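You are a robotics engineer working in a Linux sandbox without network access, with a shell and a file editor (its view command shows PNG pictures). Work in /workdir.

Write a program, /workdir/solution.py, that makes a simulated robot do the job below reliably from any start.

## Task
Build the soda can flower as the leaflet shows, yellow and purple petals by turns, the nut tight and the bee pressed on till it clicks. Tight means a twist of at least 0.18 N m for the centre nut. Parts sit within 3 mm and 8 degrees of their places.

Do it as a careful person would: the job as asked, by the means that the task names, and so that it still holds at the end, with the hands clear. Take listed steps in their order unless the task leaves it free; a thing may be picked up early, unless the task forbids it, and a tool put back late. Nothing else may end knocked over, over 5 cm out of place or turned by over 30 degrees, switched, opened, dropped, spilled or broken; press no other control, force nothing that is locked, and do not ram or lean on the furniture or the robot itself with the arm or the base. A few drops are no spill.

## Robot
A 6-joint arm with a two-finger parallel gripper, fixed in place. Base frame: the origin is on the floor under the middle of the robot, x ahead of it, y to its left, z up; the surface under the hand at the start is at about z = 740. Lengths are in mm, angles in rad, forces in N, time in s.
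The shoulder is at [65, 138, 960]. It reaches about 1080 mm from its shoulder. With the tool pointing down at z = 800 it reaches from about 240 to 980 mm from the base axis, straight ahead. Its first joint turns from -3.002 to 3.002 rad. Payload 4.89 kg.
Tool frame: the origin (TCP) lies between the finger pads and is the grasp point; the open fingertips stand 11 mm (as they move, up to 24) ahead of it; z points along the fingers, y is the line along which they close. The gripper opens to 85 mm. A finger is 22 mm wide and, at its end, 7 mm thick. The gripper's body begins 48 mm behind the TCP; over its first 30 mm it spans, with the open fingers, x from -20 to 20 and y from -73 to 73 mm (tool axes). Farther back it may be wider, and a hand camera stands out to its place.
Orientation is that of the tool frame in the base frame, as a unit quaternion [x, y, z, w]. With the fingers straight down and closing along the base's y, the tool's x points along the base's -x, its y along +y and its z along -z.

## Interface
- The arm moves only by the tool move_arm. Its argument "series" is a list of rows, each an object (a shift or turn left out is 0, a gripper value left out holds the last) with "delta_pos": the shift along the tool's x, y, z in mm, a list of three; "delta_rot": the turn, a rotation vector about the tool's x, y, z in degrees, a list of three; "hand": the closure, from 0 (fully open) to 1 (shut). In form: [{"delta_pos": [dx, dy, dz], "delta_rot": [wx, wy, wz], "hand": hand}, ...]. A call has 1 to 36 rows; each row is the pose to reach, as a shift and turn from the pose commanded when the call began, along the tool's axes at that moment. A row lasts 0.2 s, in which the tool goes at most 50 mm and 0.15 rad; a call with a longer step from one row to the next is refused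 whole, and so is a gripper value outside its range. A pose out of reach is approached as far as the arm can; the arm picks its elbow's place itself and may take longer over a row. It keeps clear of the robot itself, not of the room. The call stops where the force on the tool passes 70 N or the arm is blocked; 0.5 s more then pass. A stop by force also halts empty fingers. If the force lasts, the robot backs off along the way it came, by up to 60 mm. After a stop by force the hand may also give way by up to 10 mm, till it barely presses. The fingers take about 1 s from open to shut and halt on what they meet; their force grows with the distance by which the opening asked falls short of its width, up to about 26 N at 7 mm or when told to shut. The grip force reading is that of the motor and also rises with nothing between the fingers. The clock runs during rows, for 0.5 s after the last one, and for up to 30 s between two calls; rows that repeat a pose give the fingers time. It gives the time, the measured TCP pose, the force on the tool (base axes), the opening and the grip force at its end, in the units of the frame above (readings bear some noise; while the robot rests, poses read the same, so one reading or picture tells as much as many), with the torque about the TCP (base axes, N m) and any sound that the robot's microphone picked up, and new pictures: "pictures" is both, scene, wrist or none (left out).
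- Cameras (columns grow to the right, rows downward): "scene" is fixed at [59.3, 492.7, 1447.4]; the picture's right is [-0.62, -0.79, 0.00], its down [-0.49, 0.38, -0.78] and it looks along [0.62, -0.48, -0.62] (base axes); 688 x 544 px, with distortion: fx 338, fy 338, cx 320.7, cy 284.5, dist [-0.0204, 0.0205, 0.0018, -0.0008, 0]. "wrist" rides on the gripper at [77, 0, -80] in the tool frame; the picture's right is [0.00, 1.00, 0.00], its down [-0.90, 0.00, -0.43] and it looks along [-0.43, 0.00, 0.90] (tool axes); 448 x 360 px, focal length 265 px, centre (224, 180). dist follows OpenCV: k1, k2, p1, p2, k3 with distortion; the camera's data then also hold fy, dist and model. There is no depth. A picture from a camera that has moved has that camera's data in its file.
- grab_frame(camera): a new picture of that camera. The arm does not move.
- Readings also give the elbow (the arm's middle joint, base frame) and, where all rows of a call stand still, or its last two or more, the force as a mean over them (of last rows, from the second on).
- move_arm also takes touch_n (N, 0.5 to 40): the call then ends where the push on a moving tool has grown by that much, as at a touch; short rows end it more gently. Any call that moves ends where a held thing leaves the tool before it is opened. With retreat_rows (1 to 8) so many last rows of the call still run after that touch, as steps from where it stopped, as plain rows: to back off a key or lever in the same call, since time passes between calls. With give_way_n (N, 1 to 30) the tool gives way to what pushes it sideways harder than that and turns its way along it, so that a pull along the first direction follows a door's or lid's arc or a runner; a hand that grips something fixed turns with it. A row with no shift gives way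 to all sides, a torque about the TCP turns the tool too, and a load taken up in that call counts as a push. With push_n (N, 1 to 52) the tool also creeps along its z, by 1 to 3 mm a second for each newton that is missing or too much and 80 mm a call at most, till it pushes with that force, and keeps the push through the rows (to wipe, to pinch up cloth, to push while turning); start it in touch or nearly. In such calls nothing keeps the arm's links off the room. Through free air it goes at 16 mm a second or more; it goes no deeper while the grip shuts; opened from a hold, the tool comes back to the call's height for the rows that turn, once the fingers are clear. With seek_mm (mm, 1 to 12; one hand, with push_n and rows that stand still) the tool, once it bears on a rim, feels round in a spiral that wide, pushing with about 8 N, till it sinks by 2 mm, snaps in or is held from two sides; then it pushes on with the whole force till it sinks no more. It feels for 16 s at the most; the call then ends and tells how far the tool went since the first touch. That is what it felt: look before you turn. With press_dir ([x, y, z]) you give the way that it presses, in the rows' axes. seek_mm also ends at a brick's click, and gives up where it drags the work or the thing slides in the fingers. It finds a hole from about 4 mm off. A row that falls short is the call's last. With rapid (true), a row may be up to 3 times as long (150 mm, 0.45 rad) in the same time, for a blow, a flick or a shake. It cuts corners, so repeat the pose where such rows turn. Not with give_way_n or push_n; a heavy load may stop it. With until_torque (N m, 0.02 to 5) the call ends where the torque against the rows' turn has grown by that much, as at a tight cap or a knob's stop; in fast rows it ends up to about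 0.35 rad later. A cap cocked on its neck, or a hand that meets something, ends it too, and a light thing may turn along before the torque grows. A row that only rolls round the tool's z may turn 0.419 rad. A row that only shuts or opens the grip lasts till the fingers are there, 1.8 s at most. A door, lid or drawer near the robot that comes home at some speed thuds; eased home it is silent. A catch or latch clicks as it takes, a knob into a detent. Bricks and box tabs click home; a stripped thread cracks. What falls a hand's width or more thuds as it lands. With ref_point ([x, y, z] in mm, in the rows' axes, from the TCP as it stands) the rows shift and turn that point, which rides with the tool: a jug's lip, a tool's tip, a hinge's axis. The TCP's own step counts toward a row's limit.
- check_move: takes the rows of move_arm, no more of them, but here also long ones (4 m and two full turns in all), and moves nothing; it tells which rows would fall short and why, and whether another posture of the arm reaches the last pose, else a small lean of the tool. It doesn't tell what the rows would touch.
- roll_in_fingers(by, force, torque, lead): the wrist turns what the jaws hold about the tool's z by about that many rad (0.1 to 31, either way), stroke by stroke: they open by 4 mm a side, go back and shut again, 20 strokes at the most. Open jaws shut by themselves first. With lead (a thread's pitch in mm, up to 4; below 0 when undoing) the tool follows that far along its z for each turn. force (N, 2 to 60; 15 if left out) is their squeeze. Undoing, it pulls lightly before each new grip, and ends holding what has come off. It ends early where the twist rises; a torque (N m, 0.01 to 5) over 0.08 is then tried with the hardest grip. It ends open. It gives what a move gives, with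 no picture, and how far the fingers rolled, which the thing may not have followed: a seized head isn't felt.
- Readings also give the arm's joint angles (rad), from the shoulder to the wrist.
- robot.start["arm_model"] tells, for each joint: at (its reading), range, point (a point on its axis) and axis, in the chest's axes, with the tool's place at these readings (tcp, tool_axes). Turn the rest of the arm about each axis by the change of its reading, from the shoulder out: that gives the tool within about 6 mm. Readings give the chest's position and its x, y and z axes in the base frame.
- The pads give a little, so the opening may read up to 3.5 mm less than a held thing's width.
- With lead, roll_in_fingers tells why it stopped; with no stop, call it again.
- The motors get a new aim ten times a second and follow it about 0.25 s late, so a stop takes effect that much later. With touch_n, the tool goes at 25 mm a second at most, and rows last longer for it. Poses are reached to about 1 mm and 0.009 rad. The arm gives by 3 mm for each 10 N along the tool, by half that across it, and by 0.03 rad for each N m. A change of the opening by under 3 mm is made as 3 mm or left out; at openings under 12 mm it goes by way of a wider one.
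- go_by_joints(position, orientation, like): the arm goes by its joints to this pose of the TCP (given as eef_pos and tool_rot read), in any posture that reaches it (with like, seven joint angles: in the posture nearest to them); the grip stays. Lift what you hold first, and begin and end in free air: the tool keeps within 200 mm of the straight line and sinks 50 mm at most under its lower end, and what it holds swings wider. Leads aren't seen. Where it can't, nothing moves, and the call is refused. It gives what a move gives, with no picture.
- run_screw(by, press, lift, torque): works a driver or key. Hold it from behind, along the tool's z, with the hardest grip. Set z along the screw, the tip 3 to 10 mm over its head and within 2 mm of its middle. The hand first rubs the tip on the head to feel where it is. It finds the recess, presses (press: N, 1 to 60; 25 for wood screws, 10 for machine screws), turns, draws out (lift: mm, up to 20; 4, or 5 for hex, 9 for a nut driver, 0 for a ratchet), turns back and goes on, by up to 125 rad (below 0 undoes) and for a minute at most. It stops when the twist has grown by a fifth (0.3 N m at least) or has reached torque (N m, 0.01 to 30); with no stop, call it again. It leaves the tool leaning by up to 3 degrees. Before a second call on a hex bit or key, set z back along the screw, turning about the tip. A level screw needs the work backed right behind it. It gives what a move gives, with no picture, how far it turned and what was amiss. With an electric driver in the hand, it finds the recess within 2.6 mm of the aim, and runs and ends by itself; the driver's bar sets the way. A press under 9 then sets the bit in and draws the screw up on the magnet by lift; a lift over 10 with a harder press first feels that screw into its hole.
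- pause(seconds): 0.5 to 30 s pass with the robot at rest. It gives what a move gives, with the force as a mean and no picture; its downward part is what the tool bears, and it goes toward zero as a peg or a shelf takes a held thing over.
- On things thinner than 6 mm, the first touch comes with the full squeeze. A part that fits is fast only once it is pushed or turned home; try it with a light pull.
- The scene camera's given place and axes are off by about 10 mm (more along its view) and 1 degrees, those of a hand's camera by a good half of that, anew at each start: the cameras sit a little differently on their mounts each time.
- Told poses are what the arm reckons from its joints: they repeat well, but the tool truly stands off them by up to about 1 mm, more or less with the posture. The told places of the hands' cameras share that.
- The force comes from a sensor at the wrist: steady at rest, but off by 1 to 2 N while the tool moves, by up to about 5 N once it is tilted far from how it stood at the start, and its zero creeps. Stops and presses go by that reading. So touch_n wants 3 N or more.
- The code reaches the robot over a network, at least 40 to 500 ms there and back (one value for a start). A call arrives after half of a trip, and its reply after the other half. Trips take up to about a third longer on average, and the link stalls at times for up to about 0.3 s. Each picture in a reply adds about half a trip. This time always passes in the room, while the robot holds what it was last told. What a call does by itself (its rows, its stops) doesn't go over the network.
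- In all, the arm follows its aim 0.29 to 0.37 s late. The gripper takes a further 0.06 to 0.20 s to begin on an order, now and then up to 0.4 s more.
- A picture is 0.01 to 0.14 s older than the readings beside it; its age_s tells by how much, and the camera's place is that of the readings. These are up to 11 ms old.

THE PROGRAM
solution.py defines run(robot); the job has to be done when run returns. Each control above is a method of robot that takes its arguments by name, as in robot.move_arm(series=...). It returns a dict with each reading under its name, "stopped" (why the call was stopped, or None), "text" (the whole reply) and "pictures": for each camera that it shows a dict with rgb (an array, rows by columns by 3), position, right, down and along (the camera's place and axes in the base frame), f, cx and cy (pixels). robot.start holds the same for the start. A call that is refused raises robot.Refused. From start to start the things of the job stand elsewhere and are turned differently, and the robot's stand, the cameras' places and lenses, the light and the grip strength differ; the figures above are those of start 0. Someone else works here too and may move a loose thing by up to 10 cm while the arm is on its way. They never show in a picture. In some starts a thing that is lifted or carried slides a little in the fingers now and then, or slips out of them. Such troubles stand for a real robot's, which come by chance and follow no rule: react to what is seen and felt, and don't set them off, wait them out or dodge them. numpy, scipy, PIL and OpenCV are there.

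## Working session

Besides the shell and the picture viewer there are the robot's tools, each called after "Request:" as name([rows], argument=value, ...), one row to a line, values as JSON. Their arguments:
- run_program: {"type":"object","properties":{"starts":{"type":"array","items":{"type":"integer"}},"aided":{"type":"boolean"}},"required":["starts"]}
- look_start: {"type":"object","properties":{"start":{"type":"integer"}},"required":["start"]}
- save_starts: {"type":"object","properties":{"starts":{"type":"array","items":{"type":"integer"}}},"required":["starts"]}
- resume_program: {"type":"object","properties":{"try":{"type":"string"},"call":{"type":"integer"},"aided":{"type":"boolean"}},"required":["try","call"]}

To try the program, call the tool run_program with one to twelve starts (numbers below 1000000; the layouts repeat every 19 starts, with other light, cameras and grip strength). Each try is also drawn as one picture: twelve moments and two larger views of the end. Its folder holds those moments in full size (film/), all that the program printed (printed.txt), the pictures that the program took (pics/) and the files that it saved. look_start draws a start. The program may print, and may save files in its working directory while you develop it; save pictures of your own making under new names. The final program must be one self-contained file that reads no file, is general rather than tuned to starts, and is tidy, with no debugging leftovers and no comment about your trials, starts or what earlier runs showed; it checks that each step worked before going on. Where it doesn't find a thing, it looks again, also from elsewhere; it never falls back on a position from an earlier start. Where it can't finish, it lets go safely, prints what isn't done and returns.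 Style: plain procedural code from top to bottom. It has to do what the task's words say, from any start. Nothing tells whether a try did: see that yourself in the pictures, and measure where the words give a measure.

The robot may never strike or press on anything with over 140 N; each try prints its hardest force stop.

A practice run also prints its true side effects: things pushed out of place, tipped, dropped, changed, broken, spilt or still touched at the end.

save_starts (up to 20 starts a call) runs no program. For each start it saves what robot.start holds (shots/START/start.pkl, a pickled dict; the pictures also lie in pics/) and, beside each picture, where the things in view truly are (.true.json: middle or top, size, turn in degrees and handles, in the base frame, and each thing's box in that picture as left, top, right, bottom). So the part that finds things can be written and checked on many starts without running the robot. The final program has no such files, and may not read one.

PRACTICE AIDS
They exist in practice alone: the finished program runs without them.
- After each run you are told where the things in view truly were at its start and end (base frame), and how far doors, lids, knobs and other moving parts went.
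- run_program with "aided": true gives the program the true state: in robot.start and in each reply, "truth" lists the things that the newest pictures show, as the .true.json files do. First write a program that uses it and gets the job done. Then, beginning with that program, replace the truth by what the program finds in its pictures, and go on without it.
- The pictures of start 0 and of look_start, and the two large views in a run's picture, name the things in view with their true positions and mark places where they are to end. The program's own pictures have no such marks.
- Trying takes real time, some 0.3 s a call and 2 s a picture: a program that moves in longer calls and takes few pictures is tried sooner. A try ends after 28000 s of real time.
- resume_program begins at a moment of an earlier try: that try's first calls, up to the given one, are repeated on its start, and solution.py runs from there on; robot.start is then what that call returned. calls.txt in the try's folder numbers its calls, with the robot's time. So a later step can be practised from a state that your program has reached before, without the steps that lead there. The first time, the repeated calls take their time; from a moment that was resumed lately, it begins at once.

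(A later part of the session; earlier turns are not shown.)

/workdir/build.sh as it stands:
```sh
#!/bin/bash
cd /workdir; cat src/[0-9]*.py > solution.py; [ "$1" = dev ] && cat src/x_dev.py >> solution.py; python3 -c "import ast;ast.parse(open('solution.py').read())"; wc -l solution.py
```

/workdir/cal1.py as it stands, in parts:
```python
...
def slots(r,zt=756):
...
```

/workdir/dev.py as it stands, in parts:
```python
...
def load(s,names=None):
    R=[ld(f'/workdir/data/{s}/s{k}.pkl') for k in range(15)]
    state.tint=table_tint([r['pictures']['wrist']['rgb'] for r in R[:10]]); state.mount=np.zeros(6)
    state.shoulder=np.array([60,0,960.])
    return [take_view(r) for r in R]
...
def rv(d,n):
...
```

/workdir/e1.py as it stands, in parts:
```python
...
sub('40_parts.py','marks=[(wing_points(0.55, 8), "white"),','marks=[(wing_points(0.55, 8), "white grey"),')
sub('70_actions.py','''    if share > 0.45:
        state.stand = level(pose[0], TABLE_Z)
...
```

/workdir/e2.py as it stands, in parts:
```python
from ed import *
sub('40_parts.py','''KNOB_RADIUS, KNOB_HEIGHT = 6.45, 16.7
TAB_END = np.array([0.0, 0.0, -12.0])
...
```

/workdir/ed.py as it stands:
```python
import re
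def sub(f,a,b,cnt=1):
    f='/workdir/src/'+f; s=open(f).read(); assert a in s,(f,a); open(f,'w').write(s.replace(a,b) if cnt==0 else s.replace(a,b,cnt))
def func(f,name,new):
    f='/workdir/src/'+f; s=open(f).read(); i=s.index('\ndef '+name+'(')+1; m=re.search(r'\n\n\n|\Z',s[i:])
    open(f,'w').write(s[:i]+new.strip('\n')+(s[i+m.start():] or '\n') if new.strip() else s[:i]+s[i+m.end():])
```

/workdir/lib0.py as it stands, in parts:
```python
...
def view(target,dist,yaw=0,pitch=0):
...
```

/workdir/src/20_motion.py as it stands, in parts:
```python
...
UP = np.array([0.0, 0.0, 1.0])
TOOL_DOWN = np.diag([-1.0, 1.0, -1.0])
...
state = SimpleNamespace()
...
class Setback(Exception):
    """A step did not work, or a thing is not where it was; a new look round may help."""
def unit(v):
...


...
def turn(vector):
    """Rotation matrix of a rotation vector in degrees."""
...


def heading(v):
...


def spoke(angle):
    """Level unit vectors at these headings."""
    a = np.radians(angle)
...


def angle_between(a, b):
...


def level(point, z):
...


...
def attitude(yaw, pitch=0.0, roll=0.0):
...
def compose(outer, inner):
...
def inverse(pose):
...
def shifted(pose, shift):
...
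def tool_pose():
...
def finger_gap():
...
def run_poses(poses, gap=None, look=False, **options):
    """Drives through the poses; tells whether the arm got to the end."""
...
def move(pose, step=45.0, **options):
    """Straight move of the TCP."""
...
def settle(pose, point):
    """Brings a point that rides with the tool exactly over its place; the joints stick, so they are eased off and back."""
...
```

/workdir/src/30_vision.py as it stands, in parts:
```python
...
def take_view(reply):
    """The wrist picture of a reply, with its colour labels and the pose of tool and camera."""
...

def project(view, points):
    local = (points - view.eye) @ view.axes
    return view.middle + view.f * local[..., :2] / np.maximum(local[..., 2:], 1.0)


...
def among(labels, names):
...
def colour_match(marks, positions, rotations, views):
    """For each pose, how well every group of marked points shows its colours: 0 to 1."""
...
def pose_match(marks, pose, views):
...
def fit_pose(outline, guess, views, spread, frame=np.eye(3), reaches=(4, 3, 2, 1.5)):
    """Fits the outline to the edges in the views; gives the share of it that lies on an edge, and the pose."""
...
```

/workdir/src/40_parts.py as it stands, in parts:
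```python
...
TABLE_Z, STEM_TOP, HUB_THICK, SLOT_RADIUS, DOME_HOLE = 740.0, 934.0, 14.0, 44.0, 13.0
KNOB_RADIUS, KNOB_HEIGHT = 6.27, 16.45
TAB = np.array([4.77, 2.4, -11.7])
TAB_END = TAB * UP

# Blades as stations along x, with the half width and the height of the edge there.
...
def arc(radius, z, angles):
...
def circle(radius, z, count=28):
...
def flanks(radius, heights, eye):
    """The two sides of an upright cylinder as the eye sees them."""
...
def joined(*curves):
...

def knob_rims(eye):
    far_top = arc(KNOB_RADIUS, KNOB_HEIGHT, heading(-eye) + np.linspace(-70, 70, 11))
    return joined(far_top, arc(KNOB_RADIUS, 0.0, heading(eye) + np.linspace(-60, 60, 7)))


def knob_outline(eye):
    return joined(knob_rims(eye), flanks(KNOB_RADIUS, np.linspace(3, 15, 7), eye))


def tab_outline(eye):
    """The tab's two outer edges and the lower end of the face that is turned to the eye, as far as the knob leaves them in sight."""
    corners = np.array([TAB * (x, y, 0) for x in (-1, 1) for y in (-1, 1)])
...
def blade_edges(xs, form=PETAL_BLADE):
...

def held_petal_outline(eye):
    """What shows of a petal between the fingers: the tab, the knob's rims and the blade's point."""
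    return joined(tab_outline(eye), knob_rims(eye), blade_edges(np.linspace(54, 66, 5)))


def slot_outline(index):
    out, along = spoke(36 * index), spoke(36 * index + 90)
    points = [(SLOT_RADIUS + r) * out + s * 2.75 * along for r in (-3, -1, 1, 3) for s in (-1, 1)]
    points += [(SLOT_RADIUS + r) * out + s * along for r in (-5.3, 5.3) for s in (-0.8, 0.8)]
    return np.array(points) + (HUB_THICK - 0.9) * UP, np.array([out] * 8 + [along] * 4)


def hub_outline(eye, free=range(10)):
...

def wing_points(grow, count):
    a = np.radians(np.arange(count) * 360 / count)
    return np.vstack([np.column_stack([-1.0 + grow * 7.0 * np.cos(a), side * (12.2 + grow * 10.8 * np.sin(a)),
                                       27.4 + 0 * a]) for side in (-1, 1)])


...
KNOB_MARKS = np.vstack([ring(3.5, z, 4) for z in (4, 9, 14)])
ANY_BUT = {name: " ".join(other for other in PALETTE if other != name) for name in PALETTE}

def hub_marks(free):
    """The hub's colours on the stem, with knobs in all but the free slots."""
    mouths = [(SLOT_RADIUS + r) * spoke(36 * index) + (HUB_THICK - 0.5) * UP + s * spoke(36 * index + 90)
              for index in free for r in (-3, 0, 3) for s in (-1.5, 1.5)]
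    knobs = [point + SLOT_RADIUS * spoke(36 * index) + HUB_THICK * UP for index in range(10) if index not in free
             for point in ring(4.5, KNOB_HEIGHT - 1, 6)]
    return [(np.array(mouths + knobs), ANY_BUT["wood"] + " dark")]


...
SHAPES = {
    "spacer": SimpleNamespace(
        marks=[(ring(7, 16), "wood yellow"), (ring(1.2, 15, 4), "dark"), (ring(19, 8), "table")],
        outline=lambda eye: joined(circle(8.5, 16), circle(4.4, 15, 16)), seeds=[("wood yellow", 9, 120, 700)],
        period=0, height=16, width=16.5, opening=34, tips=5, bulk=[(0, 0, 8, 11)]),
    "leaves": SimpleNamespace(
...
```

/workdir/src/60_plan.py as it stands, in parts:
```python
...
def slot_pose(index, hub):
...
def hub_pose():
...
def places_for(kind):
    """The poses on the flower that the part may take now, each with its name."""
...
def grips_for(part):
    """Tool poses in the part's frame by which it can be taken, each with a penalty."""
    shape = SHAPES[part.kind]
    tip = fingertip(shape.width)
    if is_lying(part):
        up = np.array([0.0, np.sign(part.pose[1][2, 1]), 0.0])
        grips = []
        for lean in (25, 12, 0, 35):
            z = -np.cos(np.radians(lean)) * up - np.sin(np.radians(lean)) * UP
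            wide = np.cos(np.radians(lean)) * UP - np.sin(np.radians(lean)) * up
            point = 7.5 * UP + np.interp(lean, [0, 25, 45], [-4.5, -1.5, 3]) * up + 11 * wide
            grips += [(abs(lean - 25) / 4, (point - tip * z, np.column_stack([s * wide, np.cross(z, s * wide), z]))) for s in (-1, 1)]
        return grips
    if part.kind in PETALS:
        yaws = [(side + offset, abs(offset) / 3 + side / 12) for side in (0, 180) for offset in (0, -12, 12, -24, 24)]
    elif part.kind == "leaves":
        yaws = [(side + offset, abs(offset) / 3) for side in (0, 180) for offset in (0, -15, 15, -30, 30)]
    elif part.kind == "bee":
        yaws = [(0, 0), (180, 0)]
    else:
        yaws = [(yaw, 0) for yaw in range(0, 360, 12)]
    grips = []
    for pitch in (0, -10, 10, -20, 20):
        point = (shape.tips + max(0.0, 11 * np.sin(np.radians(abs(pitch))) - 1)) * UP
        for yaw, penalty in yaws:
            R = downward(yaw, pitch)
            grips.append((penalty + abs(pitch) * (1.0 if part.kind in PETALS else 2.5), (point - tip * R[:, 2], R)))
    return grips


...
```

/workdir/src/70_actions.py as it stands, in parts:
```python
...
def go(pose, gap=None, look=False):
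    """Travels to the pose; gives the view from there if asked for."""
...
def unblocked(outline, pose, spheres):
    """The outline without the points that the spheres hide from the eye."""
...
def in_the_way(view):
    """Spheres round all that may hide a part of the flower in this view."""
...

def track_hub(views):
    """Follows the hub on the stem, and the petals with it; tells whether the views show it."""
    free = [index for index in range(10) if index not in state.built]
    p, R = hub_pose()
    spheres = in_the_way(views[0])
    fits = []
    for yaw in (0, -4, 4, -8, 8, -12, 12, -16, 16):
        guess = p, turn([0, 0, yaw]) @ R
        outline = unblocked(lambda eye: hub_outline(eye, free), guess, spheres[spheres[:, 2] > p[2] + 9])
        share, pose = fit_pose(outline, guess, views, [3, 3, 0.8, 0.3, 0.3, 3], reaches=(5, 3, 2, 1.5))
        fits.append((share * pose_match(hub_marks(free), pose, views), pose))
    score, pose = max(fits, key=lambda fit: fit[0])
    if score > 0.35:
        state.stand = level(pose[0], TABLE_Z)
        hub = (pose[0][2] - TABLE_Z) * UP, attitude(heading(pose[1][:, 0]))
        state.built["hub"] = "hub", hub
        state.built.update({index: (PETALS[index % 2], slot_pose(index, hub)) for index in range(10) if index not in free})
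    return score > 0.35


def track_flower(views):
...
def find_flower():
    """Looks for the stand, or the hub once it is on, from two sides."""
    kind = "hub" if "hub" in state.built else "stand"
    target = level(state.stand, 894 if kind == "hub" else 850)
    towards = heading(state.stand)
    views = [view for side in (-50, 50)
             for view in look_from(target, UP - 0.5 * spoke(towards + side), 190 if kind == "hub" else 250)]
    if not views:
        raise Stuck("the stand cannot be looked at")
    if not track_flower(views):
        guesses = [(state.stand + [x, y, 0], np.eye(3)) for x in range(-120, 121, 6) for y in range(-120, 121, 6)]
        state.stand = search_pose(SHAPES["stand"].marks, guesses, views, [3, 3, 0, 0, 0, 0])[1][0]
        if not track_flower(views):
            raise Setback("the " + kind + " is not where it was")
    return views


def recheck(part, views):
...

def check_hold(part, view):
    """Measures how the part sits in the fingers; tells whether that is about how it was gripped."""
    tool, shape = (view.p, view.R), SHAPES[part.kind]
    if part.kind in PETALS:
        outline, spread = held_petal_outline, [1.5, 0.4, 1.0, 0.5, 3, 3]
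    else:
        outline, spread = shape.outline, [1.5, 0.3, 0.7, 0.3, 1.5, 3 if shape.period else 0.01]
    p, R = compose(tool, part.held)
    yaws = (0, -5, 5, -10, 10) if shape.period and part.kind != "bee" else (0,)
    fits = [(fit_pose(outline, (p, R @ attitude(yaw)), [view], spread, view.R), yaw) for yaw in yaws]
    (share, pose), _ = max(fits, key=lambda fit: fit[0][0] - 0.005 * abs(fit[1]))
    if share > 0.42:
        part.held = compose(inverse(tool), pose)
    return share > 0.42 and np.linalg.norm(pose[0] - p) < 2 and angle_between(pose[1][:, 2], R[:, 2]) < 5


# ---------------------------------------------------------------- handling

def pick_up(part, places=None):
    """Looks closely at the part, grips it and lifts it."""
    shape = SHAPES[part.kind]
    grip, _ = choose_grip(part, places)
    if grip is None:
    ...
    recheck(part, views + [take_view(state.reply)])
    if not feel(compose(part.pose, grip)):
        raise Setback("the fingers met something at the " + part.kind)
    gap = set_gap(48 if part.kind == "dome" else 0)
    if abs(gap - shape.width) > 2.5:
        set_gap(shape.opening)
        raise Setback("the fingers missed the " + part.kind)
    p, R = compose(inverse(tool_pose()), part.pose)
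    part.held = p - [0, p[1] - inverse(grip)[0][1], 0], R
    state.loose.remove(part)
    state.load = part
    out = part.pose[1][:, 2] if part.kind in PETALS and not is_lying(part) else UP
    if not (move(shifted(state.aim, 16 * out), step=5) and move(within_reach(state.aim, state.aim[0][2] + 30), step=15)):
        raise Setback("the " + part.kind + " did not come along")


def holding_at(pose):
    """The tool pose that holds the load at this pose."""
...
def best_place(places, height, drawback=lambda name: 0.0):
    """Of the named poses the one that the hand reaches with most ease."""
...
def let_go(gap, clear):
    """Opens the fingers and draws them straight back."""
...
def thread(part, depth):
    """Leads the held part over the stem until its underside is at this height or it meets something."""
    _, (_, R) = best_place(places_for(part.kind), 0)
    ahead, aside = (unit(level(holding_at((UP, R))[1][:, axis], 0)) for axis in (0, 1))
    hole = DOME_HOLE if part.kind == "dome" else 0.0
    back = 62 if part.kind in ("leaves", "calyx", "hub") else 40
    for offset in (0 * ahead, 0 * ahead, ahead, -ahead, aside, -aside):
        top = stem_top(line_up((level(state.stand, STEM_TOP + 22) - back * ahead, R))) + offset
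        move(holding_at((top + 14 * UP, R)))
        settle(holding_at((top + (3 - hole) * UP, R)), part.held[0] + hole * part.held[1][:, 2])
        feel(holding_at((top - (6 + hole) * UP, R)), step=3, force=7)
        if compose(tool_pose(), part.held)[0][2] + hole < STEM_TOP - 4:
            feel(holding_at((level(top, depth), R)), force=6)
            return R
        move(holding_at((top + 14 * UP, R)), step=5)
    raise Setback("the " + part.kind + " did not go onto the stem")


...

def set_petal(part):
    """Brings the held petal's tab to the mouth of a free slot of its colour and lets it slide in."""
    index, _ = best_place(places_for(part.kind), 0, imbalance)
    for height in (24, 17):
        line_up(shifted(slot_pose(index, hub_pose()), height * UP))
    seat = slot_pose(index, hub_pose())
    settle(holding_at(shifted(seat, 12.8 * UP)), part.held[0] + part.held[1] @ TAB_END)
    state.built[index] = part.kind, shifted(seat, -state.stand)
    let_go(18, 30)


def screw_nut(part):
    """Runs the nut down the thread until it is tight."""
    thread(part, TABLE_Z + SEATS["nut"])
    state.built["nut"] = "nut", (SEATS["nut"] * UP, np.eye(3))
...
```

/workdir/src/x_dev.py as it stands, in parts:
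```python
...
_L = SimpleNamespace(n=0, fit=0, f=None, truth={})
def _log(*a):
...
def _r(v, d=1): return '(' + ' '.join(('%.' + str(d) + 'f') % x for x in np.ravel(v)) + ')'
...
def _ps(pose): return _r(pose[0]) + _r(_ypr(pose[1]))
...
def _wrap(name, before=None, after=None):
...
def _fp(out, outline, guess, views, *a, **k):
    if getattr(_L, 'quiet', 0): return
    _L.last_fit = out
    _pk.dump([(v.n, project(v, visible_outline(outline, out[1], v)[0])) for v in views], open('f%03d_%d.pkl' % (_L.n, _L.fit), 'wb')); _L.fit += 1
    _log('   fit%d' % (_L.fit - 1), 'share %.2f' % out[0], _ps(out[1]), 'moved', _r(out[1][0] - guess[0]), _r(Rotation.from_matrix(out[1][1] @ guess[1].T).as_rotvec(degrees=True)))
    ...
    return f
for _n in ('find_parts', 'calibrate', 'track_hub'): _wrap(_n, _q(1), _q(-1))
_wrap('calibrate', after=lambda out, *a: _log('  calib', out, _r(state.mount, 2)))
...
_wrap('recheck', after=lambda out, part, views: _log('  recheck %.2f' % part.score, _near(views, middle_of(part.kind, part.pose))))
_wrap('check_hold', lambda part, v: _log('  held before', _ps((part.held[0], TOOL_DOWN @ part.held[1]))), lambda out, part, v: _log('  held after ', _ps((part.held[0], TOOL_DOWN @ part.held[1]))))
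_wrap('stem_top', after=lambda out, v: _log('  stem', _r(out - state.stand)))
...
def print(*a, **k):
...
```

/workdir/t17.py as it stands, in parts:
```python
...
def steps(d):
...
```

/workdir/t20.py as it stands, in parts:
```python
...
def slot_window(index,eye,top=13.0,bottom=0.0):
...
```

```bash
cd /workdir && python3 - <<'EOF'
from ed import *
sub('30_vision.py','''def project(view, points):''','''def in_hand(view):
    """The view in the tool's frame, for measuring what the fingers hold."""
    return SimpleNamespace(**{**vars(view), "eye": (view.eye - view.p) @ view.R, "axes": view.R.T @ view.axes})


def without_wood(view):
    """The view with the colour of wood taken out, so that light and shade on wood make no edges."""
    wooden = among(view.labels, "wood")
    wood = unit(np.median(view.smooth[wooden], 0)) if wooden.any() else np.zeros(3)
    return SimpleNamespace(**{**vars(view), "smooth": np.float32(view.smooth - (view.smooth @ wood)[..., None] * wood)})


def project(view, points):''')
sub('40_parts.py','''def wing_points(grow, count):''','''def slot_window(index, eye):
    """The edges of the patch in which the eye sees through a slot."""
    middle, axes = SLOT_RADIUS * spoke(36 * index), attitude(36 * index)
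    eye = (eye - middle) @ axes
    sides = [(x, s * SLOT[1], 0) for x in np.arange(-4.5, 4.6, 0.5) for s in (-1, 1)]
    ends = [(s * SLOT[0], y, 0) for y in (-1.5, -0.5, 0.5, 1.5) for s in (-1, 1)]
    along = np.array([(1.0, 0, 0)] * len(sides) + [(0, 1.0, 0)] * len(ends))
    edges = []
    for z, other in ((HUB_THICK - 1, 0), (0, HUB_THICK - 1)):
        rim = np.array(sides + ends) + z * UP
        passing = rim + (eye - rim) * (other - z) / (eye[2] - z)
        seen = (abs(passing[:, :2]) < SLOT - 0.8 * along[:, :2]).all(1)
        edges.append((rim[seen] @ axes.T + middle, along[seen] @ axes.T))
    return joined(*edges)


def raised_hub_outline(eye, free):
    """The hub against what lies below it: its rim and the windows of its free slots."""
    points, tangents = circle(54.65, HUB_THICK, 20)
    return joined(*[(points + s * tangents, tangents) for s in (-6.5, -4, 4, 6.5)], *[slot_window(index, eye) for index in free])


def wing_points(grow, count):''')
sub('40_parts.py','''TAB_END = TAB * UP''','''TAB_END = TAB * UP
SLOT = np.array([5.3, 2.75])''')
func('40_parts.py','slot_outline','''
def slot_outline(index):
    out, along = spoke(36 * index), spoke(36 * index + 90)
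    points = [(SLOT_RADIUS + r) * out + s * SLOT[1] * along for r in (-3, -1, 1, 3) for s in (-1, 1)]
    points += [(SLOT_RADIUS + r * SLOT[0]) * out + s * along for r in (-1, 1) for s in (-0.8, 0.8)]
    return np.array(points) + (HUB_THICK - 0.9) * UP, np.array([out] * 8 + [along] * 4)
''')
func('40_parts.py','held_petal_outline','''
def held_petal_outline(eye):
    """What shows of a petal between the fingers: the tab, the knob's rims and the blade's point."""
    far_top = arc(KNOB_RADIUS, KNOB_HEIGHT, heading(-eye) + np.linspace(-60, 60, 9))
    shoulders = arc(KNOB_RADIUS, 0.0, heading(eye) + np.array([-70, -60, -50, -40, 40, 50, 60, 70]))
    return joined(tab_outline(eye), far_top, shoulders, blade_edges(np.linspace(54, 66, 5)))
''')
func('40_parts.py','knob_rims','')
func('40_parts.py','knob_outline','''
def knob_outline(eye):
    far_top = arc(KNOB_RADIUS, KNOB_HEIGHT, heading(-eye) + np.linspace(-70, 70, 11))
    near_foot = arc(KNOB_RADIUS, 0.0, heading(eye) + np.linspace(-60, 60, 7))
    return joined(far_top, near_foot, flanks(KNOB_RADIUS, np.linspace(3, 15, 7), eye))
''')
func('40_parts.py','hub_marks','''
def slot_match(hub, views):
    """How well the views show a slot's mouth or a knob at each of the hub's ten places."""
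    mouth = np.array([(x, y, -0.5) for x in (-3, 0, 3) for y in (-1.5, 1.5)])
    seats = SLOT_RADIUS * spoke(36 * np.arange(10)) + HUB_THICK * UP
    poses = hub[0] + seats @ hub[1].T, np.array([hub[1] @ attitude(36 * index) for index in range(10)])
    return np.maximum(colour_match([(mouth, ANY_BUT["wood"] + " dark")], *poses, views),
                      colour_match([(KNOB_MARKS, "brown black")], *poses, views)).mean()
''')
func('70_actions.py','track_hub','''
def set_hub(pose, colours):
    """Notes where the hub is, and the petals in its slots."""
    state.stand = level(pose[0], TABLE_Z)
    hub = (pose[0][2] - TABLE_Z) * UP, attitude(heading(pose[1][:, 0]))
    state.built = {name: entry for name, entry in state.built.items() if name not in range(10)}
    state.built["hub"] = "hub", hub
    state.built.update({index: (colour, slot_pose(index, hub)) for index, colour in colours.items()})


def track_hub(views):
    """Follows the hub on the stem, and the petals with it; tells whether the views show it."""
    colours = {index: state.built[index][0] for index in range(10) if index in state.built}
    free = [index for index in range(10) if index not in colours]
    p, R = hub_pose()
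    spheres = in_the_way(views[-1])
    spheres = spheres[spheres[:, 2] > p[2] + 9]
    fits = []
    for yaw in (0, -4, 4, -8, 8, -12, 12, -16, 16):
        guess = p, turn([0, 0, yaw]) @ R
        outline = unblocked(lambda eye: hub_outline(eye, free), guess, spheres)
        share, pose = fit_pose(outline, guess, views, [3, 3, 0.8, 0.3, 0.3, 3], reaches=(5, 3, 2, 1.5))
        fits.append((share * slot_match(pose, views), pose))
    score, pose = max(fits, key=lambda fit: fit[0])
    if score > 0.33:
        outline = unblocked(lambda eye: raised_hub_outline(eye, free), pose, spheres)
        _, pose = fit_pose(outline, pose, list(map(without_wood, views)), [1, 1, 0.8, 0.3, 0.3, 1.5], reaches=(2, 1.5, 1.5))
        set_hub(pose, colours)
    return score > 0.33


def count_petals(views):
    """Reads from the views which slots hold which petals; yellow ones count as the even slots."""
    hub, colours = hub_pose(), {}
    for index in range(10):
        seat = compose(slot_pose(index, hub), (0 * UP, attitude(0, 4)))
        score, colour = max((pose_match(SHAPES[colour].marks[:2], seat, views), colour) for colour in PETALS)
        if score > 0.55:
            colours[index] = colour
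    if sum(colour != PETALS[index % 2] for index, colour in colours.items()) > len(colours) / 2:
        hub, colours = (hub[0], hub[1] @ attitude(36)), {(index - 1) % 10: colour for index, colour in colours.items()}
    set_hub(hub, colours)
''')
sub('70_actions.py','''            raise Setback("the " + kind + " is not where it was")
    return views''','''            raise Setback("the " + kind + " is not where it was")
    if kind == "hub":
        count_petals(views)
    return views''')
func('70_actions.py','check_hold','''
def check_hold(part, views):
    """Measures how the part sits in the fingers; tells whether that is about how it was gripped."""
    shape, views = SHAPES[part.kind], list(map(in_hand, views))
    if part.kind in PETALS:
        outline, spread, views = held_petal_outline, [1.0, 0.6, 0.4, 0.5, 2, 3], list(map(without_wood, views))
    else:
        outline, spread = shape.outline, [1.5, 0.3, 0.7, 0.3, 1.5, 3 if shape.period else 0.01]
    p, R = part.gripped
    yaws = (0, -5, 5, -10, 10) if shape.period and part.kind != "bee" else (0,)
    fits = [(fit_pose(outline, (p, R @ attitude(yaw)), views, spread), yaw) for yaw in yaws]
    (share, pose), _ = max(fits, key=lambda fit: fit[0][0] - 0.005 * abs(fit[1]))
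    if share > 0.42:
        part.held = pose
    return share > 0.42 and np.linalg.norm(pose[0] - p) < 2 and angle_between(pose[1][:, 2], R[:, 2]) < 5
''')
sub('70_actions.py','part.held = p - [0,','part.held = part.gripped = p - [0,')
func('70_actions.py','line_up','''
def line_up(pose, earlier=()):
    """Holds the load at this pose and measures it and the flower, in this view and the earlier ones."""
    part = state.load
    go(holding_at(pose))
    run_poses([state.aim], look=True)
    views = [*earlier, take_view(state.reply)]
    if abs(finger_gap() - SHAPES[part.kind].width) > 2.5 or not check_hold(part, views):
        raise Setback("the " + part.kind + " has slid in the fingers")
    if not track_flower(views):
        raise Setback("the flower is not where it was")
    return views
''')
sub('70_actions.py','- back * ahead, R))) + offset','- back * ahead, R))[0]) + offset')
func('20_motion.py','settle','''
def ease_down(pose, point, last_step, axes=np.eye(3), slack=(0.2, 0.2)):
    """Brings a point that rides with the tool exactly to its place at this tool pose.

    The joints stick, so the tool comes down the same way again and again until it stands true,
    within the slack along the first two axes, just above its place; then it takes the last step.
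    """
    above, side = shifted(pose, last_step * UP), spoke(heading(pose[0]) + 90)
    move(shifted(above, 6 * UP), step=12)
    for attempt in range(14):
        run_poses([shifted(above, 6 * UP + 3 * side), shifted(above, 6 * UP), shifted(above, 3.5 * UP), above, above])
        p, R = tool_pose()
        error = p + R @ point - above[0] - above[1] @ point
        if (abs(error @ axes)[:2] < np.array(slack) * (1 + attempt / 10)).all():
            break
        state.aim = shifted(state.aim, 0.3 * error)
    return run_poses([shifted(state.aim, -last_step * UP - error * (0.3, 0.3, 1))] * 2)
''')
sub('70_actions.py','''        settle(holding_at((top + (3 - hole) * UP, R)), part.held[0] + hole * part.held[1][:, 2])''','''        ease_down(holding_at((top + (1.5 - hole) * UP, R)), part.held[0] + hole * part.held[1][:, 2], 2, slack=(0.25, 0.25))''')
func('70_actions.py','set_petal','''
def set_petal(part):
    """Dips the held petal's tab into the mouth of a free slot of its colour and lets it slide in."""
    index, _ = best_place(places_for(part.kind), 0, imbalance)
    views = []
    for height in (46, 42, 38):
        views = line_up(shifted(slot_pose(index, hub_pose()), height * UP), views)
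    seat = slot_pose(index, hub_pose())
    heel, R = TAB * (-1, 0, 1), attitude(0, -DIP_TILT)
    dipped = compose(seat, (DIP_HEEL - R @ heel, R))
    ease_down(holding_at(dipped), part.held[0] + part.held[1] @ heel, 1.3 - DIP_HEEL[2], seat[1], (0.25, 0.13))
    state.built[index] = part.kind, shifted(seat, -state.stand)
    let_go(19, 30)
''')
sub('70_actions.py','''# ---------------------------------------------------------------- handling
''','''# ---------------------------------------------------------------- handling

# A petal is let go with its blade raised and the inner edge of its tab, the heel, just inside the slot.
DIP_TILT, DIP_HEEL = 6.0, np.array([-4.6, 0.0, -1.8])

''')
sub('60_plan.py','abs(offset) / 3 + side / 12','abs(offset) / 3 + side / 6')
sub('x_dev.py',"lambda part, v: _log('  held before'","lambda part, v: len(v) == 1 and _log('  held before'")
sub('x_dev.py',"for _n in ('find_parts', 'calibrate', 'track_hub')","for _n in ('find_parts', 'calibrate', 'track_hub', 'check_hold')")
sub('x_dev.py',"lambda out, part, v: _log('  held after ', _ps((part.held[0], TOOL_DOWN @ part.held[1]))))","lambda out, part, v: _log('  held after ', _ps((part.held[0], TOOL_DOWN @ part.held[1])), out, 'heel', _r(part.held[0] + part.held[1] @ (TAB * (-1, 0, 1)), 2)))\n_wrap('count_petals', after=lambda out, v: _log('  slots', ''.join(state.built[i][0][0] if i in state.built else '.' for i in range(10))))")
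EOF
cat > src/x_exp5.py <<'EOF'

def _petals(rep):
    return ' '.join('%s%d:%d/%d' % (t['name'][0], t['yaw'], t['centre'][2], t['tilt']) for t in rep.get('truth', []) if 'petal' in t['name'] and t['centre'][2] > 780)
def _poll(tag, rep=None):
    rep = rep or state.robot.r.grab_frame(camera='wrist')
    _log('   POLL', tag, rep.get('time_s'), _petals(rep), *[l for l in rep['text'].split('\n') if l.startswith('heard')], [(t['centre'], t['yaw'], t['tilt']) for t in rep['truth'] if 'hub' in t['name']])
    if tag == 'in':
        q = dict(rep); q['pictures'] = {'wrist': dict(rep['pictures']['wrist'])}; q['pictures']['wrist']['rgb'] = cv2.imencode('.png', q['pictures']['wrist']['rgb'])[1]
        q['mount'], q['tint'], q['eef_pos'], q['finger_gap'] = state.mount, state.tint, state.reply['eef_pos'], state.reply['finger_gap']; _pk.dump(q, open('r%03d.pkl' % _L.n, 'wb'))
_S = int(_os.getcwd().split('start')[-1])
_VS = {0: (0, -4.7, -1.7), 1: (6, -4.6, -1.8), 2: (10, -4.45, -2.0), 3: (10, -4.45, -1.2)}
_V = {8: 0, 0: 0, 29: 0, 4: 1, 12: 1, 31: 1, 44: 2, 13: 2, 24: 2, 46: 3, 2: 3, 34: 3}[_S]
DIP_TILT, DIP_HEEL = _VS[_V][0], np.array([_VS[_V][1], 0, _VS[_V][2]])
def _b(gap, clear):
    _L.pet = state.load.kind in PETALS and state.aim[0][2] > 880
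    if _L.pet:
        index = list(state.built)[-1]; seat = slot_pose(index, hub_pose())
        rel = compose(inverse(seat), compose(tool_pose(), state.load.held))
        _log('VARIANT', _V, 's%d' % index, _r(rel[0] + rel[1] @ (TAB * (-1, 0, 1)), 2))
        _poll('in')
_wrap('let_go', _b, lambda out, *a: 'hub' in state.built and _poll('up', state.reply))
_wrap('find_flower', None, lambda out: 'hub' in state.built and _poll('wait', state.reply))
_next = next_step
def next_step():
    step = _next()
    if step and step[1] in PETALS and not any(p.kind == step[1] for p in state.loose) and not state.load:
        if any(p.kind == 'purple' for p in state.loose) and places_for('purple'): return 1, 'purple'
        return None
    return step
EOF
./build.sh dev && cat src/x_exp5.py >> solution.py && cat > t21.py <<'EOF'
from t17 import *
# offline smoke test of the new tracking on stored pictures
for d in ('022/4','022/8'):
    state.built={}; state.load=None
    for S in steps(d):
        k=int(S.line.split()[2][1:]); V=[rv(d,n) for n in S.ns[3:]]
        cols={i:state.built[i][0] for i in range(10) if i in state.built}
        state.built['hub']=('hub',(140*UP,np.eye(3))); set_hub(S.hub[0],cols)
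        part=SimpleNamespace(kind=S.kind,held=S.held[0],gripped=S.held[0]); state.load=part
        t=time.time(); ok=check_hold(part,V); ok2=track_hub(V); count_petals(V)
        print(k,ok,ok2,(part.held[0]-S.held[-1][0]).round(2),(slot_pose(k,hub_pose())[0]-slot_pose(k,S.hub[1])[0]).round(2),''.join(state.built[i][0][0] if i in state.built else '.' for i in range(10)),round(time.time()-t,2))
        state.built[k]=(S.kind,slot_pose(k,state.built['hub'][1]))
EOF
python3 t21.py; python3 t1.py 2>&1 | tail -22 | cut -c1-200
```

```text
1552 solution.py
8 True True [-0.25 -0.01 -0.  ] [ 0.22 -0.3   0.32] ........y. 0.11
2 True True [-0.24  0.13  0.  ] [-0.14  0.35  0.3 ] ..y.....y. 0.11
6 True True [-0.2  -0.16  0.14] [-0.03 -0.53  0.07] ..y...y.y. 0.11
0 True True [-0.17  0.13  0.14] [ 0.49 -0.09  0.33] y.y...y.y. 0.11
4 True True [-0.13  0.05  0.02] [-0.21  0.14 -0.06] y.y.y.y.y. 0.11
9 False True [0.3 0.  0.3] [ 0.43 -0.35  0.22] y.y...y.yp 0.11
5 True True [-0.35 -0.05  0.18] [-0.41  0.09 -0.23] ..y.ypy.yp 0.11
1 False True [ 0.1  0.1 -0.1] [ 0.18 -0.01 -0.13] ypy.yp..yp 0.1
7 True True [ 0.03  0.01 -0.04] [-0.22 -0.19 -0.2 ] yp..ypypyp 0.1
3 False True [-0.1  0.2  0.1] [-3.03 -3.73  0.29] ypy.ypyp.p 0.09
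8 False True [ 0.2  0.  -0.2] [ 0.29 -0.08  0.22] ........y. 0.11
4 True True [-0.09  0.27 -0.1 ] [-0.25 -0.   -0.06] ....y...y. 0.11
0 True True [-0.27 -0.06  0.16] [0.34 0.12 0.38] ....y...y. 0.11
2 True True [ 0.1   0.12 -0.01] [-0.06  0.23  0.3 ] y...y...y. 0.11
6 True True [-0.24  0.12  0.39] [-0.03 -0.37  0.14] y.y.y.y.y. 0.1
9 False True [0.1 0.  0.2] [ 0.54 -0.05  0.19] y.y...y.yp 0.1
5 False True [0.  0.1 0. ] [-0.18 -0.19 -0.09] ....yp.... 0.1
1 False True [0.5 0.1 0.1] [-0.45  0.75  0.27] yp..yp.... 0.11
7 False True [0.  0.1 0.2] [ 0.25 -0.18  0.05] yp..yp.p.. 0.1
3 False True [-0.5  0.1  0.3] [-0.4  -0.04 -0.32] yp.pyp.p.. 0.1
1.00 0.89 0 8 0.14 sta 90/0 hub 100/0 spa 97/21 lea 96/22 cal 98/34 dom 89/23 nut 94/36 bee 80/29 yel 90/0 pur 85/0 lyi 35/33 2.7
1.00 0.73 1 8 0.11 sta 83/0 hub 100/0 spa 100/40 lea 95/22 cal 90/35 dom 93/31 nut 92/0 bee 74/21 yel 87/0 pur 96/0 lyi 43/35 2.6
1.00 0.80 2 8 0.15 sta 82/0 hub 100/20 spa 93/23 lea 94/24 cal 96/36 dom 91/62 nut 93/25 bee 78/31 yel 89/0 pur 95/0 lyi 37/37 2.8
0.90 0.73 3 8 0.11 sta 89/0 hub 99/21 spa 96/33 lea 91/0 cal 97/25 dom 90/0 nut 94/39 bee 93/29 yel 84/0 pur 94/0 lyi 43/34 2.5
1.00 0.87 4 8 0.13 sta 84/0 hub 100/22 spa 100/28 lea 92/21 cal 97/31 dom 89/22 nut 97/0 bee 88/27 yel 85/0 pur 90/0 lyi 39/38 2.6
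1.00 0.89 5 8 0.12 sta 86/0 hub 100/21 spa 92/39 lea 94/0 cal 96/33 dom 90/23 nut 91/41 bee 85/25 yel 86/0 pur 76/0 lyi 44/34 2.5
1.00 0.83 6 8 0.11 sta 89/0 hub 100/23 spa 98/31 lea 94/0 cal 95/34 dom 68/27 nut 93/27 bee 87/28 yel 91/0 pur 95/0 lyi 42/35 3.0
0.81 0.55 7 7 0.12 sta 84/0 hub 100/0 spa 98/28 lea 92/27 cal 95/36 dom 94/37 nut 90/24 bee 78/43 yel 88/0 pur 91/0 lyi 42/27 2.7
1.00 0.93 8 7 0.11 sta 86/0 hub 100/0 spa 100/25 lea 94/21 cal 90/29 dom 86/26 nut 90/28 bee 85/25 yel 81/0 pur 95/0 lyi 38/30 2.5
0.83 0.60 9 8 0.16 sta 79/0 hub 100/21 spa 100/29 lea 95/23 cal 96/49 dom 94/38 nut 93/0 bee 87/33 yel 0/0 pur 96/0 lyi 52/33 3.6
0.99 0.86 10 8 0.11 sta 86/0 hub 99/26 spa 99/20 lea 94/24 cal 93/31 dom 91/28 nut 93/25 bee 90/22 yel 88/0 pur 93/0 lyi 46/42 4.1
1.00 0.89 11 5 0.12 sta 87/0 hub 100/24 spa 99/22 lea 96/25 cal 97/36 dom 88/34 nut 94/0 bee 78/28 yel 91/0 pur 0/0 lyi 73/34 3.3
0.94 0.71 12 8 0.16 sta 79/0 hub 100/24 spa 79/36 lea 91/21 cal 92/35 dom 93/33 nut 94/0 bee 72/36 yel 96/0 pur 94/0 lyi 36/34 3.8
0.85 0.67 13 8 0.12 sta 82/0 hub 99/23 spa 93/0 lea 97/22 cal 93/34 dom 91/27 nut 93/38 bee 74/0 yel 94/0 pur 92/0 lyi 42/35 3.4
0.80 0.55 14 8 0.13 sta 77/0 hub 92/0 spa 98/37 lea 87/0 cal 93/35 dom 83/30 nut 94/34 bee 81/29 yel 0/0 pur 89/0 lyi 56/33 4.0
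1.00 0.80 15 8 0.2 sta 82/0 hub 100/21 spa 98/22 lea 94/21 cal 96/34 dom 92/23 nut 94/20 bee 77/53 yel 94/0 pur 97/0 lyi 27/25 4.3
1.00 0.82 16 8 0.12 sta 85/0 hub 100/21 spa 99/26 lea 90/43 cal 97/41 dom 93/68 nut 80/22 bee 80/54 yel 90/0 pur 97/0 lyi 30/29 4.2
1.00 0.78 17 8 0.15 sta 80/0 hub 100/27 spa 98/37 lea 91/0 cal 91/36 dom 92/29 nut 93/38 bee 87/35 yel 89/0 pur 95/0 lyi 35/27 4.4
1.00 0.73 18 7 0.1 sta 89/0 hub 100/0 spa 100/38 lea 94/21 cal 91/34 dom 67/30 nut 92/22 bee 89/22 yel 92/0 pur 0/0 lyi 45/39 3.4
```

```bash
cd /workdir && python3 - <<'EOF'
from ed import *
sub('x_dev.py',"    if getattr(_L, 'quiet', 0): return\n    _L.last_fit = out","    _L.last_fit = out; _L.best = max(getattr(_L, 'best', 0), out[0])\n    if getattr(_L, 'quiet', 0): return")
sub('x_dev.py',"lambda part, v: len(v) == 1 and _log(","lambda part, v: setattr(_L, 'best', 0) or len(v) == 1 and _log(")
sub('x_dev.py',"out, 'heel',","out, '%.2f' % _L.best, 'heel',")
sub('70_actions.py','''    if share > 0.42:
        part.held = pose
    return share > 0.42 and''','''    if share > 0.36:
        part.held = pose
    return share > 0.36 and''')
EOF
./build.sh dev && cat src/x_exp5.py >> solution.py
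```

```text
1552 solution.py
```

Request:
run_program(starts=[8,4,44,46], aided=true)

```text
start 8: the program ran to its end; ended at 971 s after 431 calls; force stops 0; side effects: flower purple4 is still touched; picture: runs/025_start8/film.png
truly, at the start (base frame, mm): stem stand middle [657.0, -150.0, 837.0], turned 91.0 degrees; bamboo spacer middle [450.0, -165.0, 748.0], turned 148.0 degrees; collar with leaves middle [792.0, -527.0, 747.0], turned -162.0 degrees; bamboo spacer middle [500.0, -326.0, 748.0], turned -83.0 degrees; collar with leaves middle [839.0, -411.0, 747.0], turned 0.0 degrees; bamboo spacer middle [377.0, -300.0, 748.0], turned 44.0 degrees; five-pointed calyx middle [563.0, -500.0, 748.0], turned -82.0 degrees; slotted hub middle [597.0, -332.0, 753.0], turned -100.0 degrees; can bottom dome middle [408.0, -79.0, 748.0], turned 156.0 degrees; yellow petal middle [376.0, 196.0, 743.0], turned 142.0 degrees; yellow petal middle [554.0, 197.0, 761.0], turned 0.0 degrees; yellow petal middle [457.0, 203.0, 743.0], turned 91.0 degrees; yellow petal middle [554.0, 113.0, 761.0], turned 0.0 degrees; yellow petal middle [447.0, 35.0, 743.0], turned -62.0 degrees; purple petal middle [663.0, 230.0, 761.0], turned 0.0 degrees; purple petal middle [663.0, 188.0, 761.0], turned 0.0 degrees
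truly, at the end (base frame, mm): stem stand middle [657.0, -150.0, 837.0], turned 91.0 degrees; collar with leaves middle [656.0, -150.0, 842.0], turned 171.0 degrees; collar with leaves middle [656.0, -151.0, 814.0], turned 1.0 degrees; slotted hub middle [657.0, -151.0, 892.0], turned -82.0 degrees; can bottom dome middle [408.0, -79.0, 748.0], turned 156.0 degrees; yellow petal middle [620.0, -218.0, 894.0], turned -118.0 degrees; yellow petal middle [725.0, -118.0, 896.0], turned 26.0 degrees; yellow petal middle [646.0, -76.0, 894.0], turned 98.0 degrees; yellow petal middle [709.0, -206.0, 894.0], turned -46.0 degrees; yellow petal middle [582.0, -137.0, 894.0], turned 169.0 degrees; purple petal middle [662.0, 230.0, 761.0], turned 0.0 degrees; purple petal middle [662.0, 188.0, 761.0], turned 0.0 degrees; purple petal middle [754.0, 232.0, 743.0], turned 30.0 degrees; purple petal middle [408.0, -528.0, 743.0], turned -60.0 degrees; purple petal middle [731.0, -166.0, 1032.0], turned -11.0 degrees; centre nut middle [571.0, -7.0, 747.0], turned 99.0 degrees
Setback: the purple has slid in the fingers
Setback: the purple has slid in the fingers
Setback: the purple has slid in the fingers
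Setback: the purple has slid in the fingers
Setback: the purple has slid in the fingers
Setback: the purple has slid in the fingers
Setback: the purple has slid in the fingers
Setback: the purple has slid in the fingers
Setback: the purple has slid in the fingers
Not done from the purple on: the purple has slid in the fingers
calls 426 time 971.2

start 4: the program ran to its end; ended at 1180 s after 471 calls; force stops 0; side effects: none; picture: runs/025_start4/film.png
truly, at the start (base frame, mm): stem stand middle [693.0, -144.0, 837.0], turned 83.0 degrees; bamboo spacer middle [532.0, -134.0, 748.0], turned -162.0 degrees; collar with leaves middle [301.0, -270.0, 747.0], turned 49.0 degrees; bamboo spacer middle [524.0, -38.0, 748.0], turned 160.0 degrees; collar with leaves middle [642.0, -391.0, 747.0], turned 92.0 degrees; bamboo spacer middle [485.0, -20.0, 748.0], turned 130.0 degrees; five-pointed calyx middle [779.0, -450.0, 748.0], turned -16.0 degrees; slotted hub middle [536.0, -324.0, 753.0], turned 83.0 degrees; can bottom dome middle [538.0, -476.0, 748.0], turned -124.0 degrees; yellow petal middle [572.0, 230.0, 761.0], turned -2.0 degrees; yellow petal middle [571.0, 188.0, 761.0], turned -2.0 degrees; yellow petal middle [569.0, 146.0, 761.0], turned -2.0 degrees; yellow petal middle [463.0, 79.0, 743.0], turned -109.0 degrees; yellow petal middle [567.0, 62.0, 761.0], turned -2.0 degrees; purple petal middle [761.0, 248.0, 743.0], turned 4.0 degrees; purple petal middle [679.0, 197.0, 761.0], turned 0.0 degrees
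truly, at the end (base frame, mm): stem stand middle [693.0, -144.0, 837.0], turned 83.0 degrees; bamboo spacer middle [692.0, -143.0, 800.0], turned -110.0 degrees; collar with leaves middle [692.0, -144.0, 843.0], turned 173.0 degrees; bamboo spacer middle [692.0, -144.0, 828.0], turned 161.0 degrees; collar with leaves middle [692.0, -145.0, 815.0], turned 173.0 degrees; slotted hub middle [693.0, -144.0, 893.0], turned 100.0 degrees; can bottom dome middle [692.0, -144.0, 902.0], turned -94.0 degrees; yellow petal middle [760.0, -108.0, 894.0], turned 28.0 degrees; yellow petal middle [660.0, -212.0, 894.0], turned -116.0 degrees; yellow petal middle [679.0, -69.0, 894.0], turned 100.0 degrees; yellow petal middle [618.0, -133.0, 894.0], turned 172.0 degrees; yellow petal middle [748.0, -197.0, 894.0], turned -44.0 degrees; purple petal middle [706.0, -219.0, 894.0], turned -80.0 degrees; purple petal middle [726.0, -76.0, 894.0], turned 64.0 degrees; purple petal middle [626.0, -180.0, 894.0], turned -152.0 degrees; purple petal middle [768.0, -154.0, 896.0], turned -8.0 degrees
The flower is built.
calls 461 time 1180.3

start 44: the program ran to its end; ended at 939 s after 412 calls; force stops 0; side effects: none; picture: runs/025_start44/film.png
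truly, at the start (base frame, mm): stem stand middle [648.0, -180.0, 837.0], turned 92.0 degrees; bamboo spacer middle [561.0, -431.0, 748.0], turned -9.0 degrees; collar with leaves middle [722.0, -337.0, 747.0], turned -89.0 degrees; bamboo spacer middle [427.0, -166.0, 748.0], turned -77.0 degrees; collar with leaves middle [856.0, -370.0, 747.0], turned -79.0 degrees; bamboo spacer middle [528.0, -159.0, 748.0], turned -115.0 degrees; five-pointed calyx middle [635.0, -533.0, 748.0], turned -90.0 degrees; slotted hub middle [553.0, -340.0, 753.0], turned -11.0 degrees; can bottom dome middle [436.0, -252.0, 748.0], turned -75.0 degrees; yellow petal middle [558.0, 257.0, 761.0], turned 1.0 degrees; yellow petal middle [559.0, 215.0, 761.0], turned 1.0 degrees; yellow petal middle [560.0, 173.0, 761.0], turned 1.0 degrees; yellow petal middle [575.0, -1.0, 743.0], turned 98.0 degrees; yellow petal middle [561.0, 89.0, 761.0], turned 1.0 degrees; purple petal middle [722.0, 270.0, 743.0], turned 173.0 degrees; purple petal middle [679.0, 197.0, 761.0], turned 0.0 degrees
truly, at the end (base frame, mm): stem stand middle [648.0, -179.0, 837.0], turned 92.0 degrees; collar with leaves middle [647.0, -179.0, 814.0], turned -14.0 degrees; bamboo spacer middle [648.0, -179.0, 828.0], turned -49.0 degrees; collar with leaves middle [649.0, -179.0, 842.0], turned 161.0 degrees; bamboo spacer middle [647.0, -179.0, 800.0], turned -95.0 degrees; slotted hub middle [648.0, -179.0, 892.0], turned 31.0 degrees; can bottom dome middle [436.0, -252.0, 748.0], turned -75.0 degrees; yellow petal middle [583.0, -217.0, 895.0], turned -152.0 degrees; yellow petal middle [678.0, -109.0, 894.0], turned 67.0 degrees; yellow petal middle [665.0, -253.0, 894.0], turned -77.0 degrees;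 yellow petal middle [529.0, -168.0, 754.0], turned -114.0 degrees; purple petal middle [572.0, -174.0, 894.0], turned 177.0 degrees; purple petal middle [570.0, -324.0, 754.0], turned -58.0 degrees; purple petal middle [725.0, 103.0, 754.0], turned 56.0 degrees; purple petal middle [706.0, -229.0, 895.0], turned -40.0 degrees; purple petal middle [722.0, -260.0, 754.0], turned -152.0 degrees
The flower is built.
calls 402 time 938.7

start 46: the program ran to its end; ended at 877 s after 454 calls; force stops 0; side effects: none; picture: runs/025_start46/film.png
truly, at the start (base frame, mm): stem stand middle [657.0, -150.0, 837.0], turned 91.0 degrees; bamboo spacer middle [450.0, -165.0, 748.0], turned 148.0 degrees; collar with leaves middle [792.0, -527.0, 747.0], turned -162.0 degrees; bamboo spacer middle [500.0, -326.0, 748.0], turned -83.0 degrees; collar with leaves middle [839.0, -411.0, 747.0], turned 0.0 degrees; bamboo spacer middle [377.0, -300.0, 748.0], turned 44.0 degrees; five-pointed calyx middle [563.0, -500.0, 748.0], turned -82.0 degrees; slotted hub middle [597.0, -332.0, 753.0], turned -100.0 degrees; can bottom dome middle [408.0, -79.0, 748.0], turned 156.0 degrees; yellow petal middle [376.0, 196.0, 743.0], turned 142.0 degrees; yellow petal middle [554.0, 197.0, 761.0], turned 0.0 degrees; yellow petal middle [457.0, 203.0, 743.0], turned 91.0 degrees; yellow petal middle [554.0, 113.0, 761.0], turned 0.0 degrees; yellow petal middle [447.0, 35.0, 743.0], turned -62.0 degrees; purple petal middle [663.0, 230.0, 761.0], turned 0.0 degrees; purple petal middle [663.0, 188.0, 761.0], turned 0.0 degrees
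truly, at the end (base frame, mm): stem stand middle [657.0, -151.0, 837.0], turned 91.0 degrees; collar with leaves middle [657.0, -150.0, 842.0], turned -179.0 degrees; bamboo spacer middle [656.0, -151.0, 828.0], turned -42.0 degrees; collar with leaves middle [656.0, -150.0, 814.0], turned -6.0 degrees; slotted hub middle [656.0, -150.0, 892.0], turned -80.0 degrees; can bottom dome middle [408.0, -79.0, 748.0], turned 156.0 degrees; yellow petal middle [623.0, -219.0, 894.0], turned -116.0 degrees; yellow petal middle [723.0, -114.0, 894.0], turned 28.0 degrees; yellow petal middle [643.0, -75.0, 894.0], turned 100.0 degrees; yellow petal middle [711.0, -204.0, 894.0], turned -44.0 degrees; yellow petal middle [581.0, -140.0, 894.0], turned 172.0 degrees; purple petal middle [670.0, -225.0, 894.0], turned -79.0 degrees; purple petal middle [689.0, -82.0, 894.0], turned 64.0 degrees; purple petal middle [732.0, -161.0, 894.0], turned -8.0 degrees; purple petal middle [434.0, -522.0, 754.0], turned -56.0 degrees; purple petal middle [589.0, -186.0, 894.0], turned -152.0 degrees
Setback: the hub slipped out of the fingers
Setback: the purple has slid in the fingers
Setback: the purple has slid in the fingers
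Setback: the purple slipped out of the fingers
The flower is built.
calls 445 time 876.9
```

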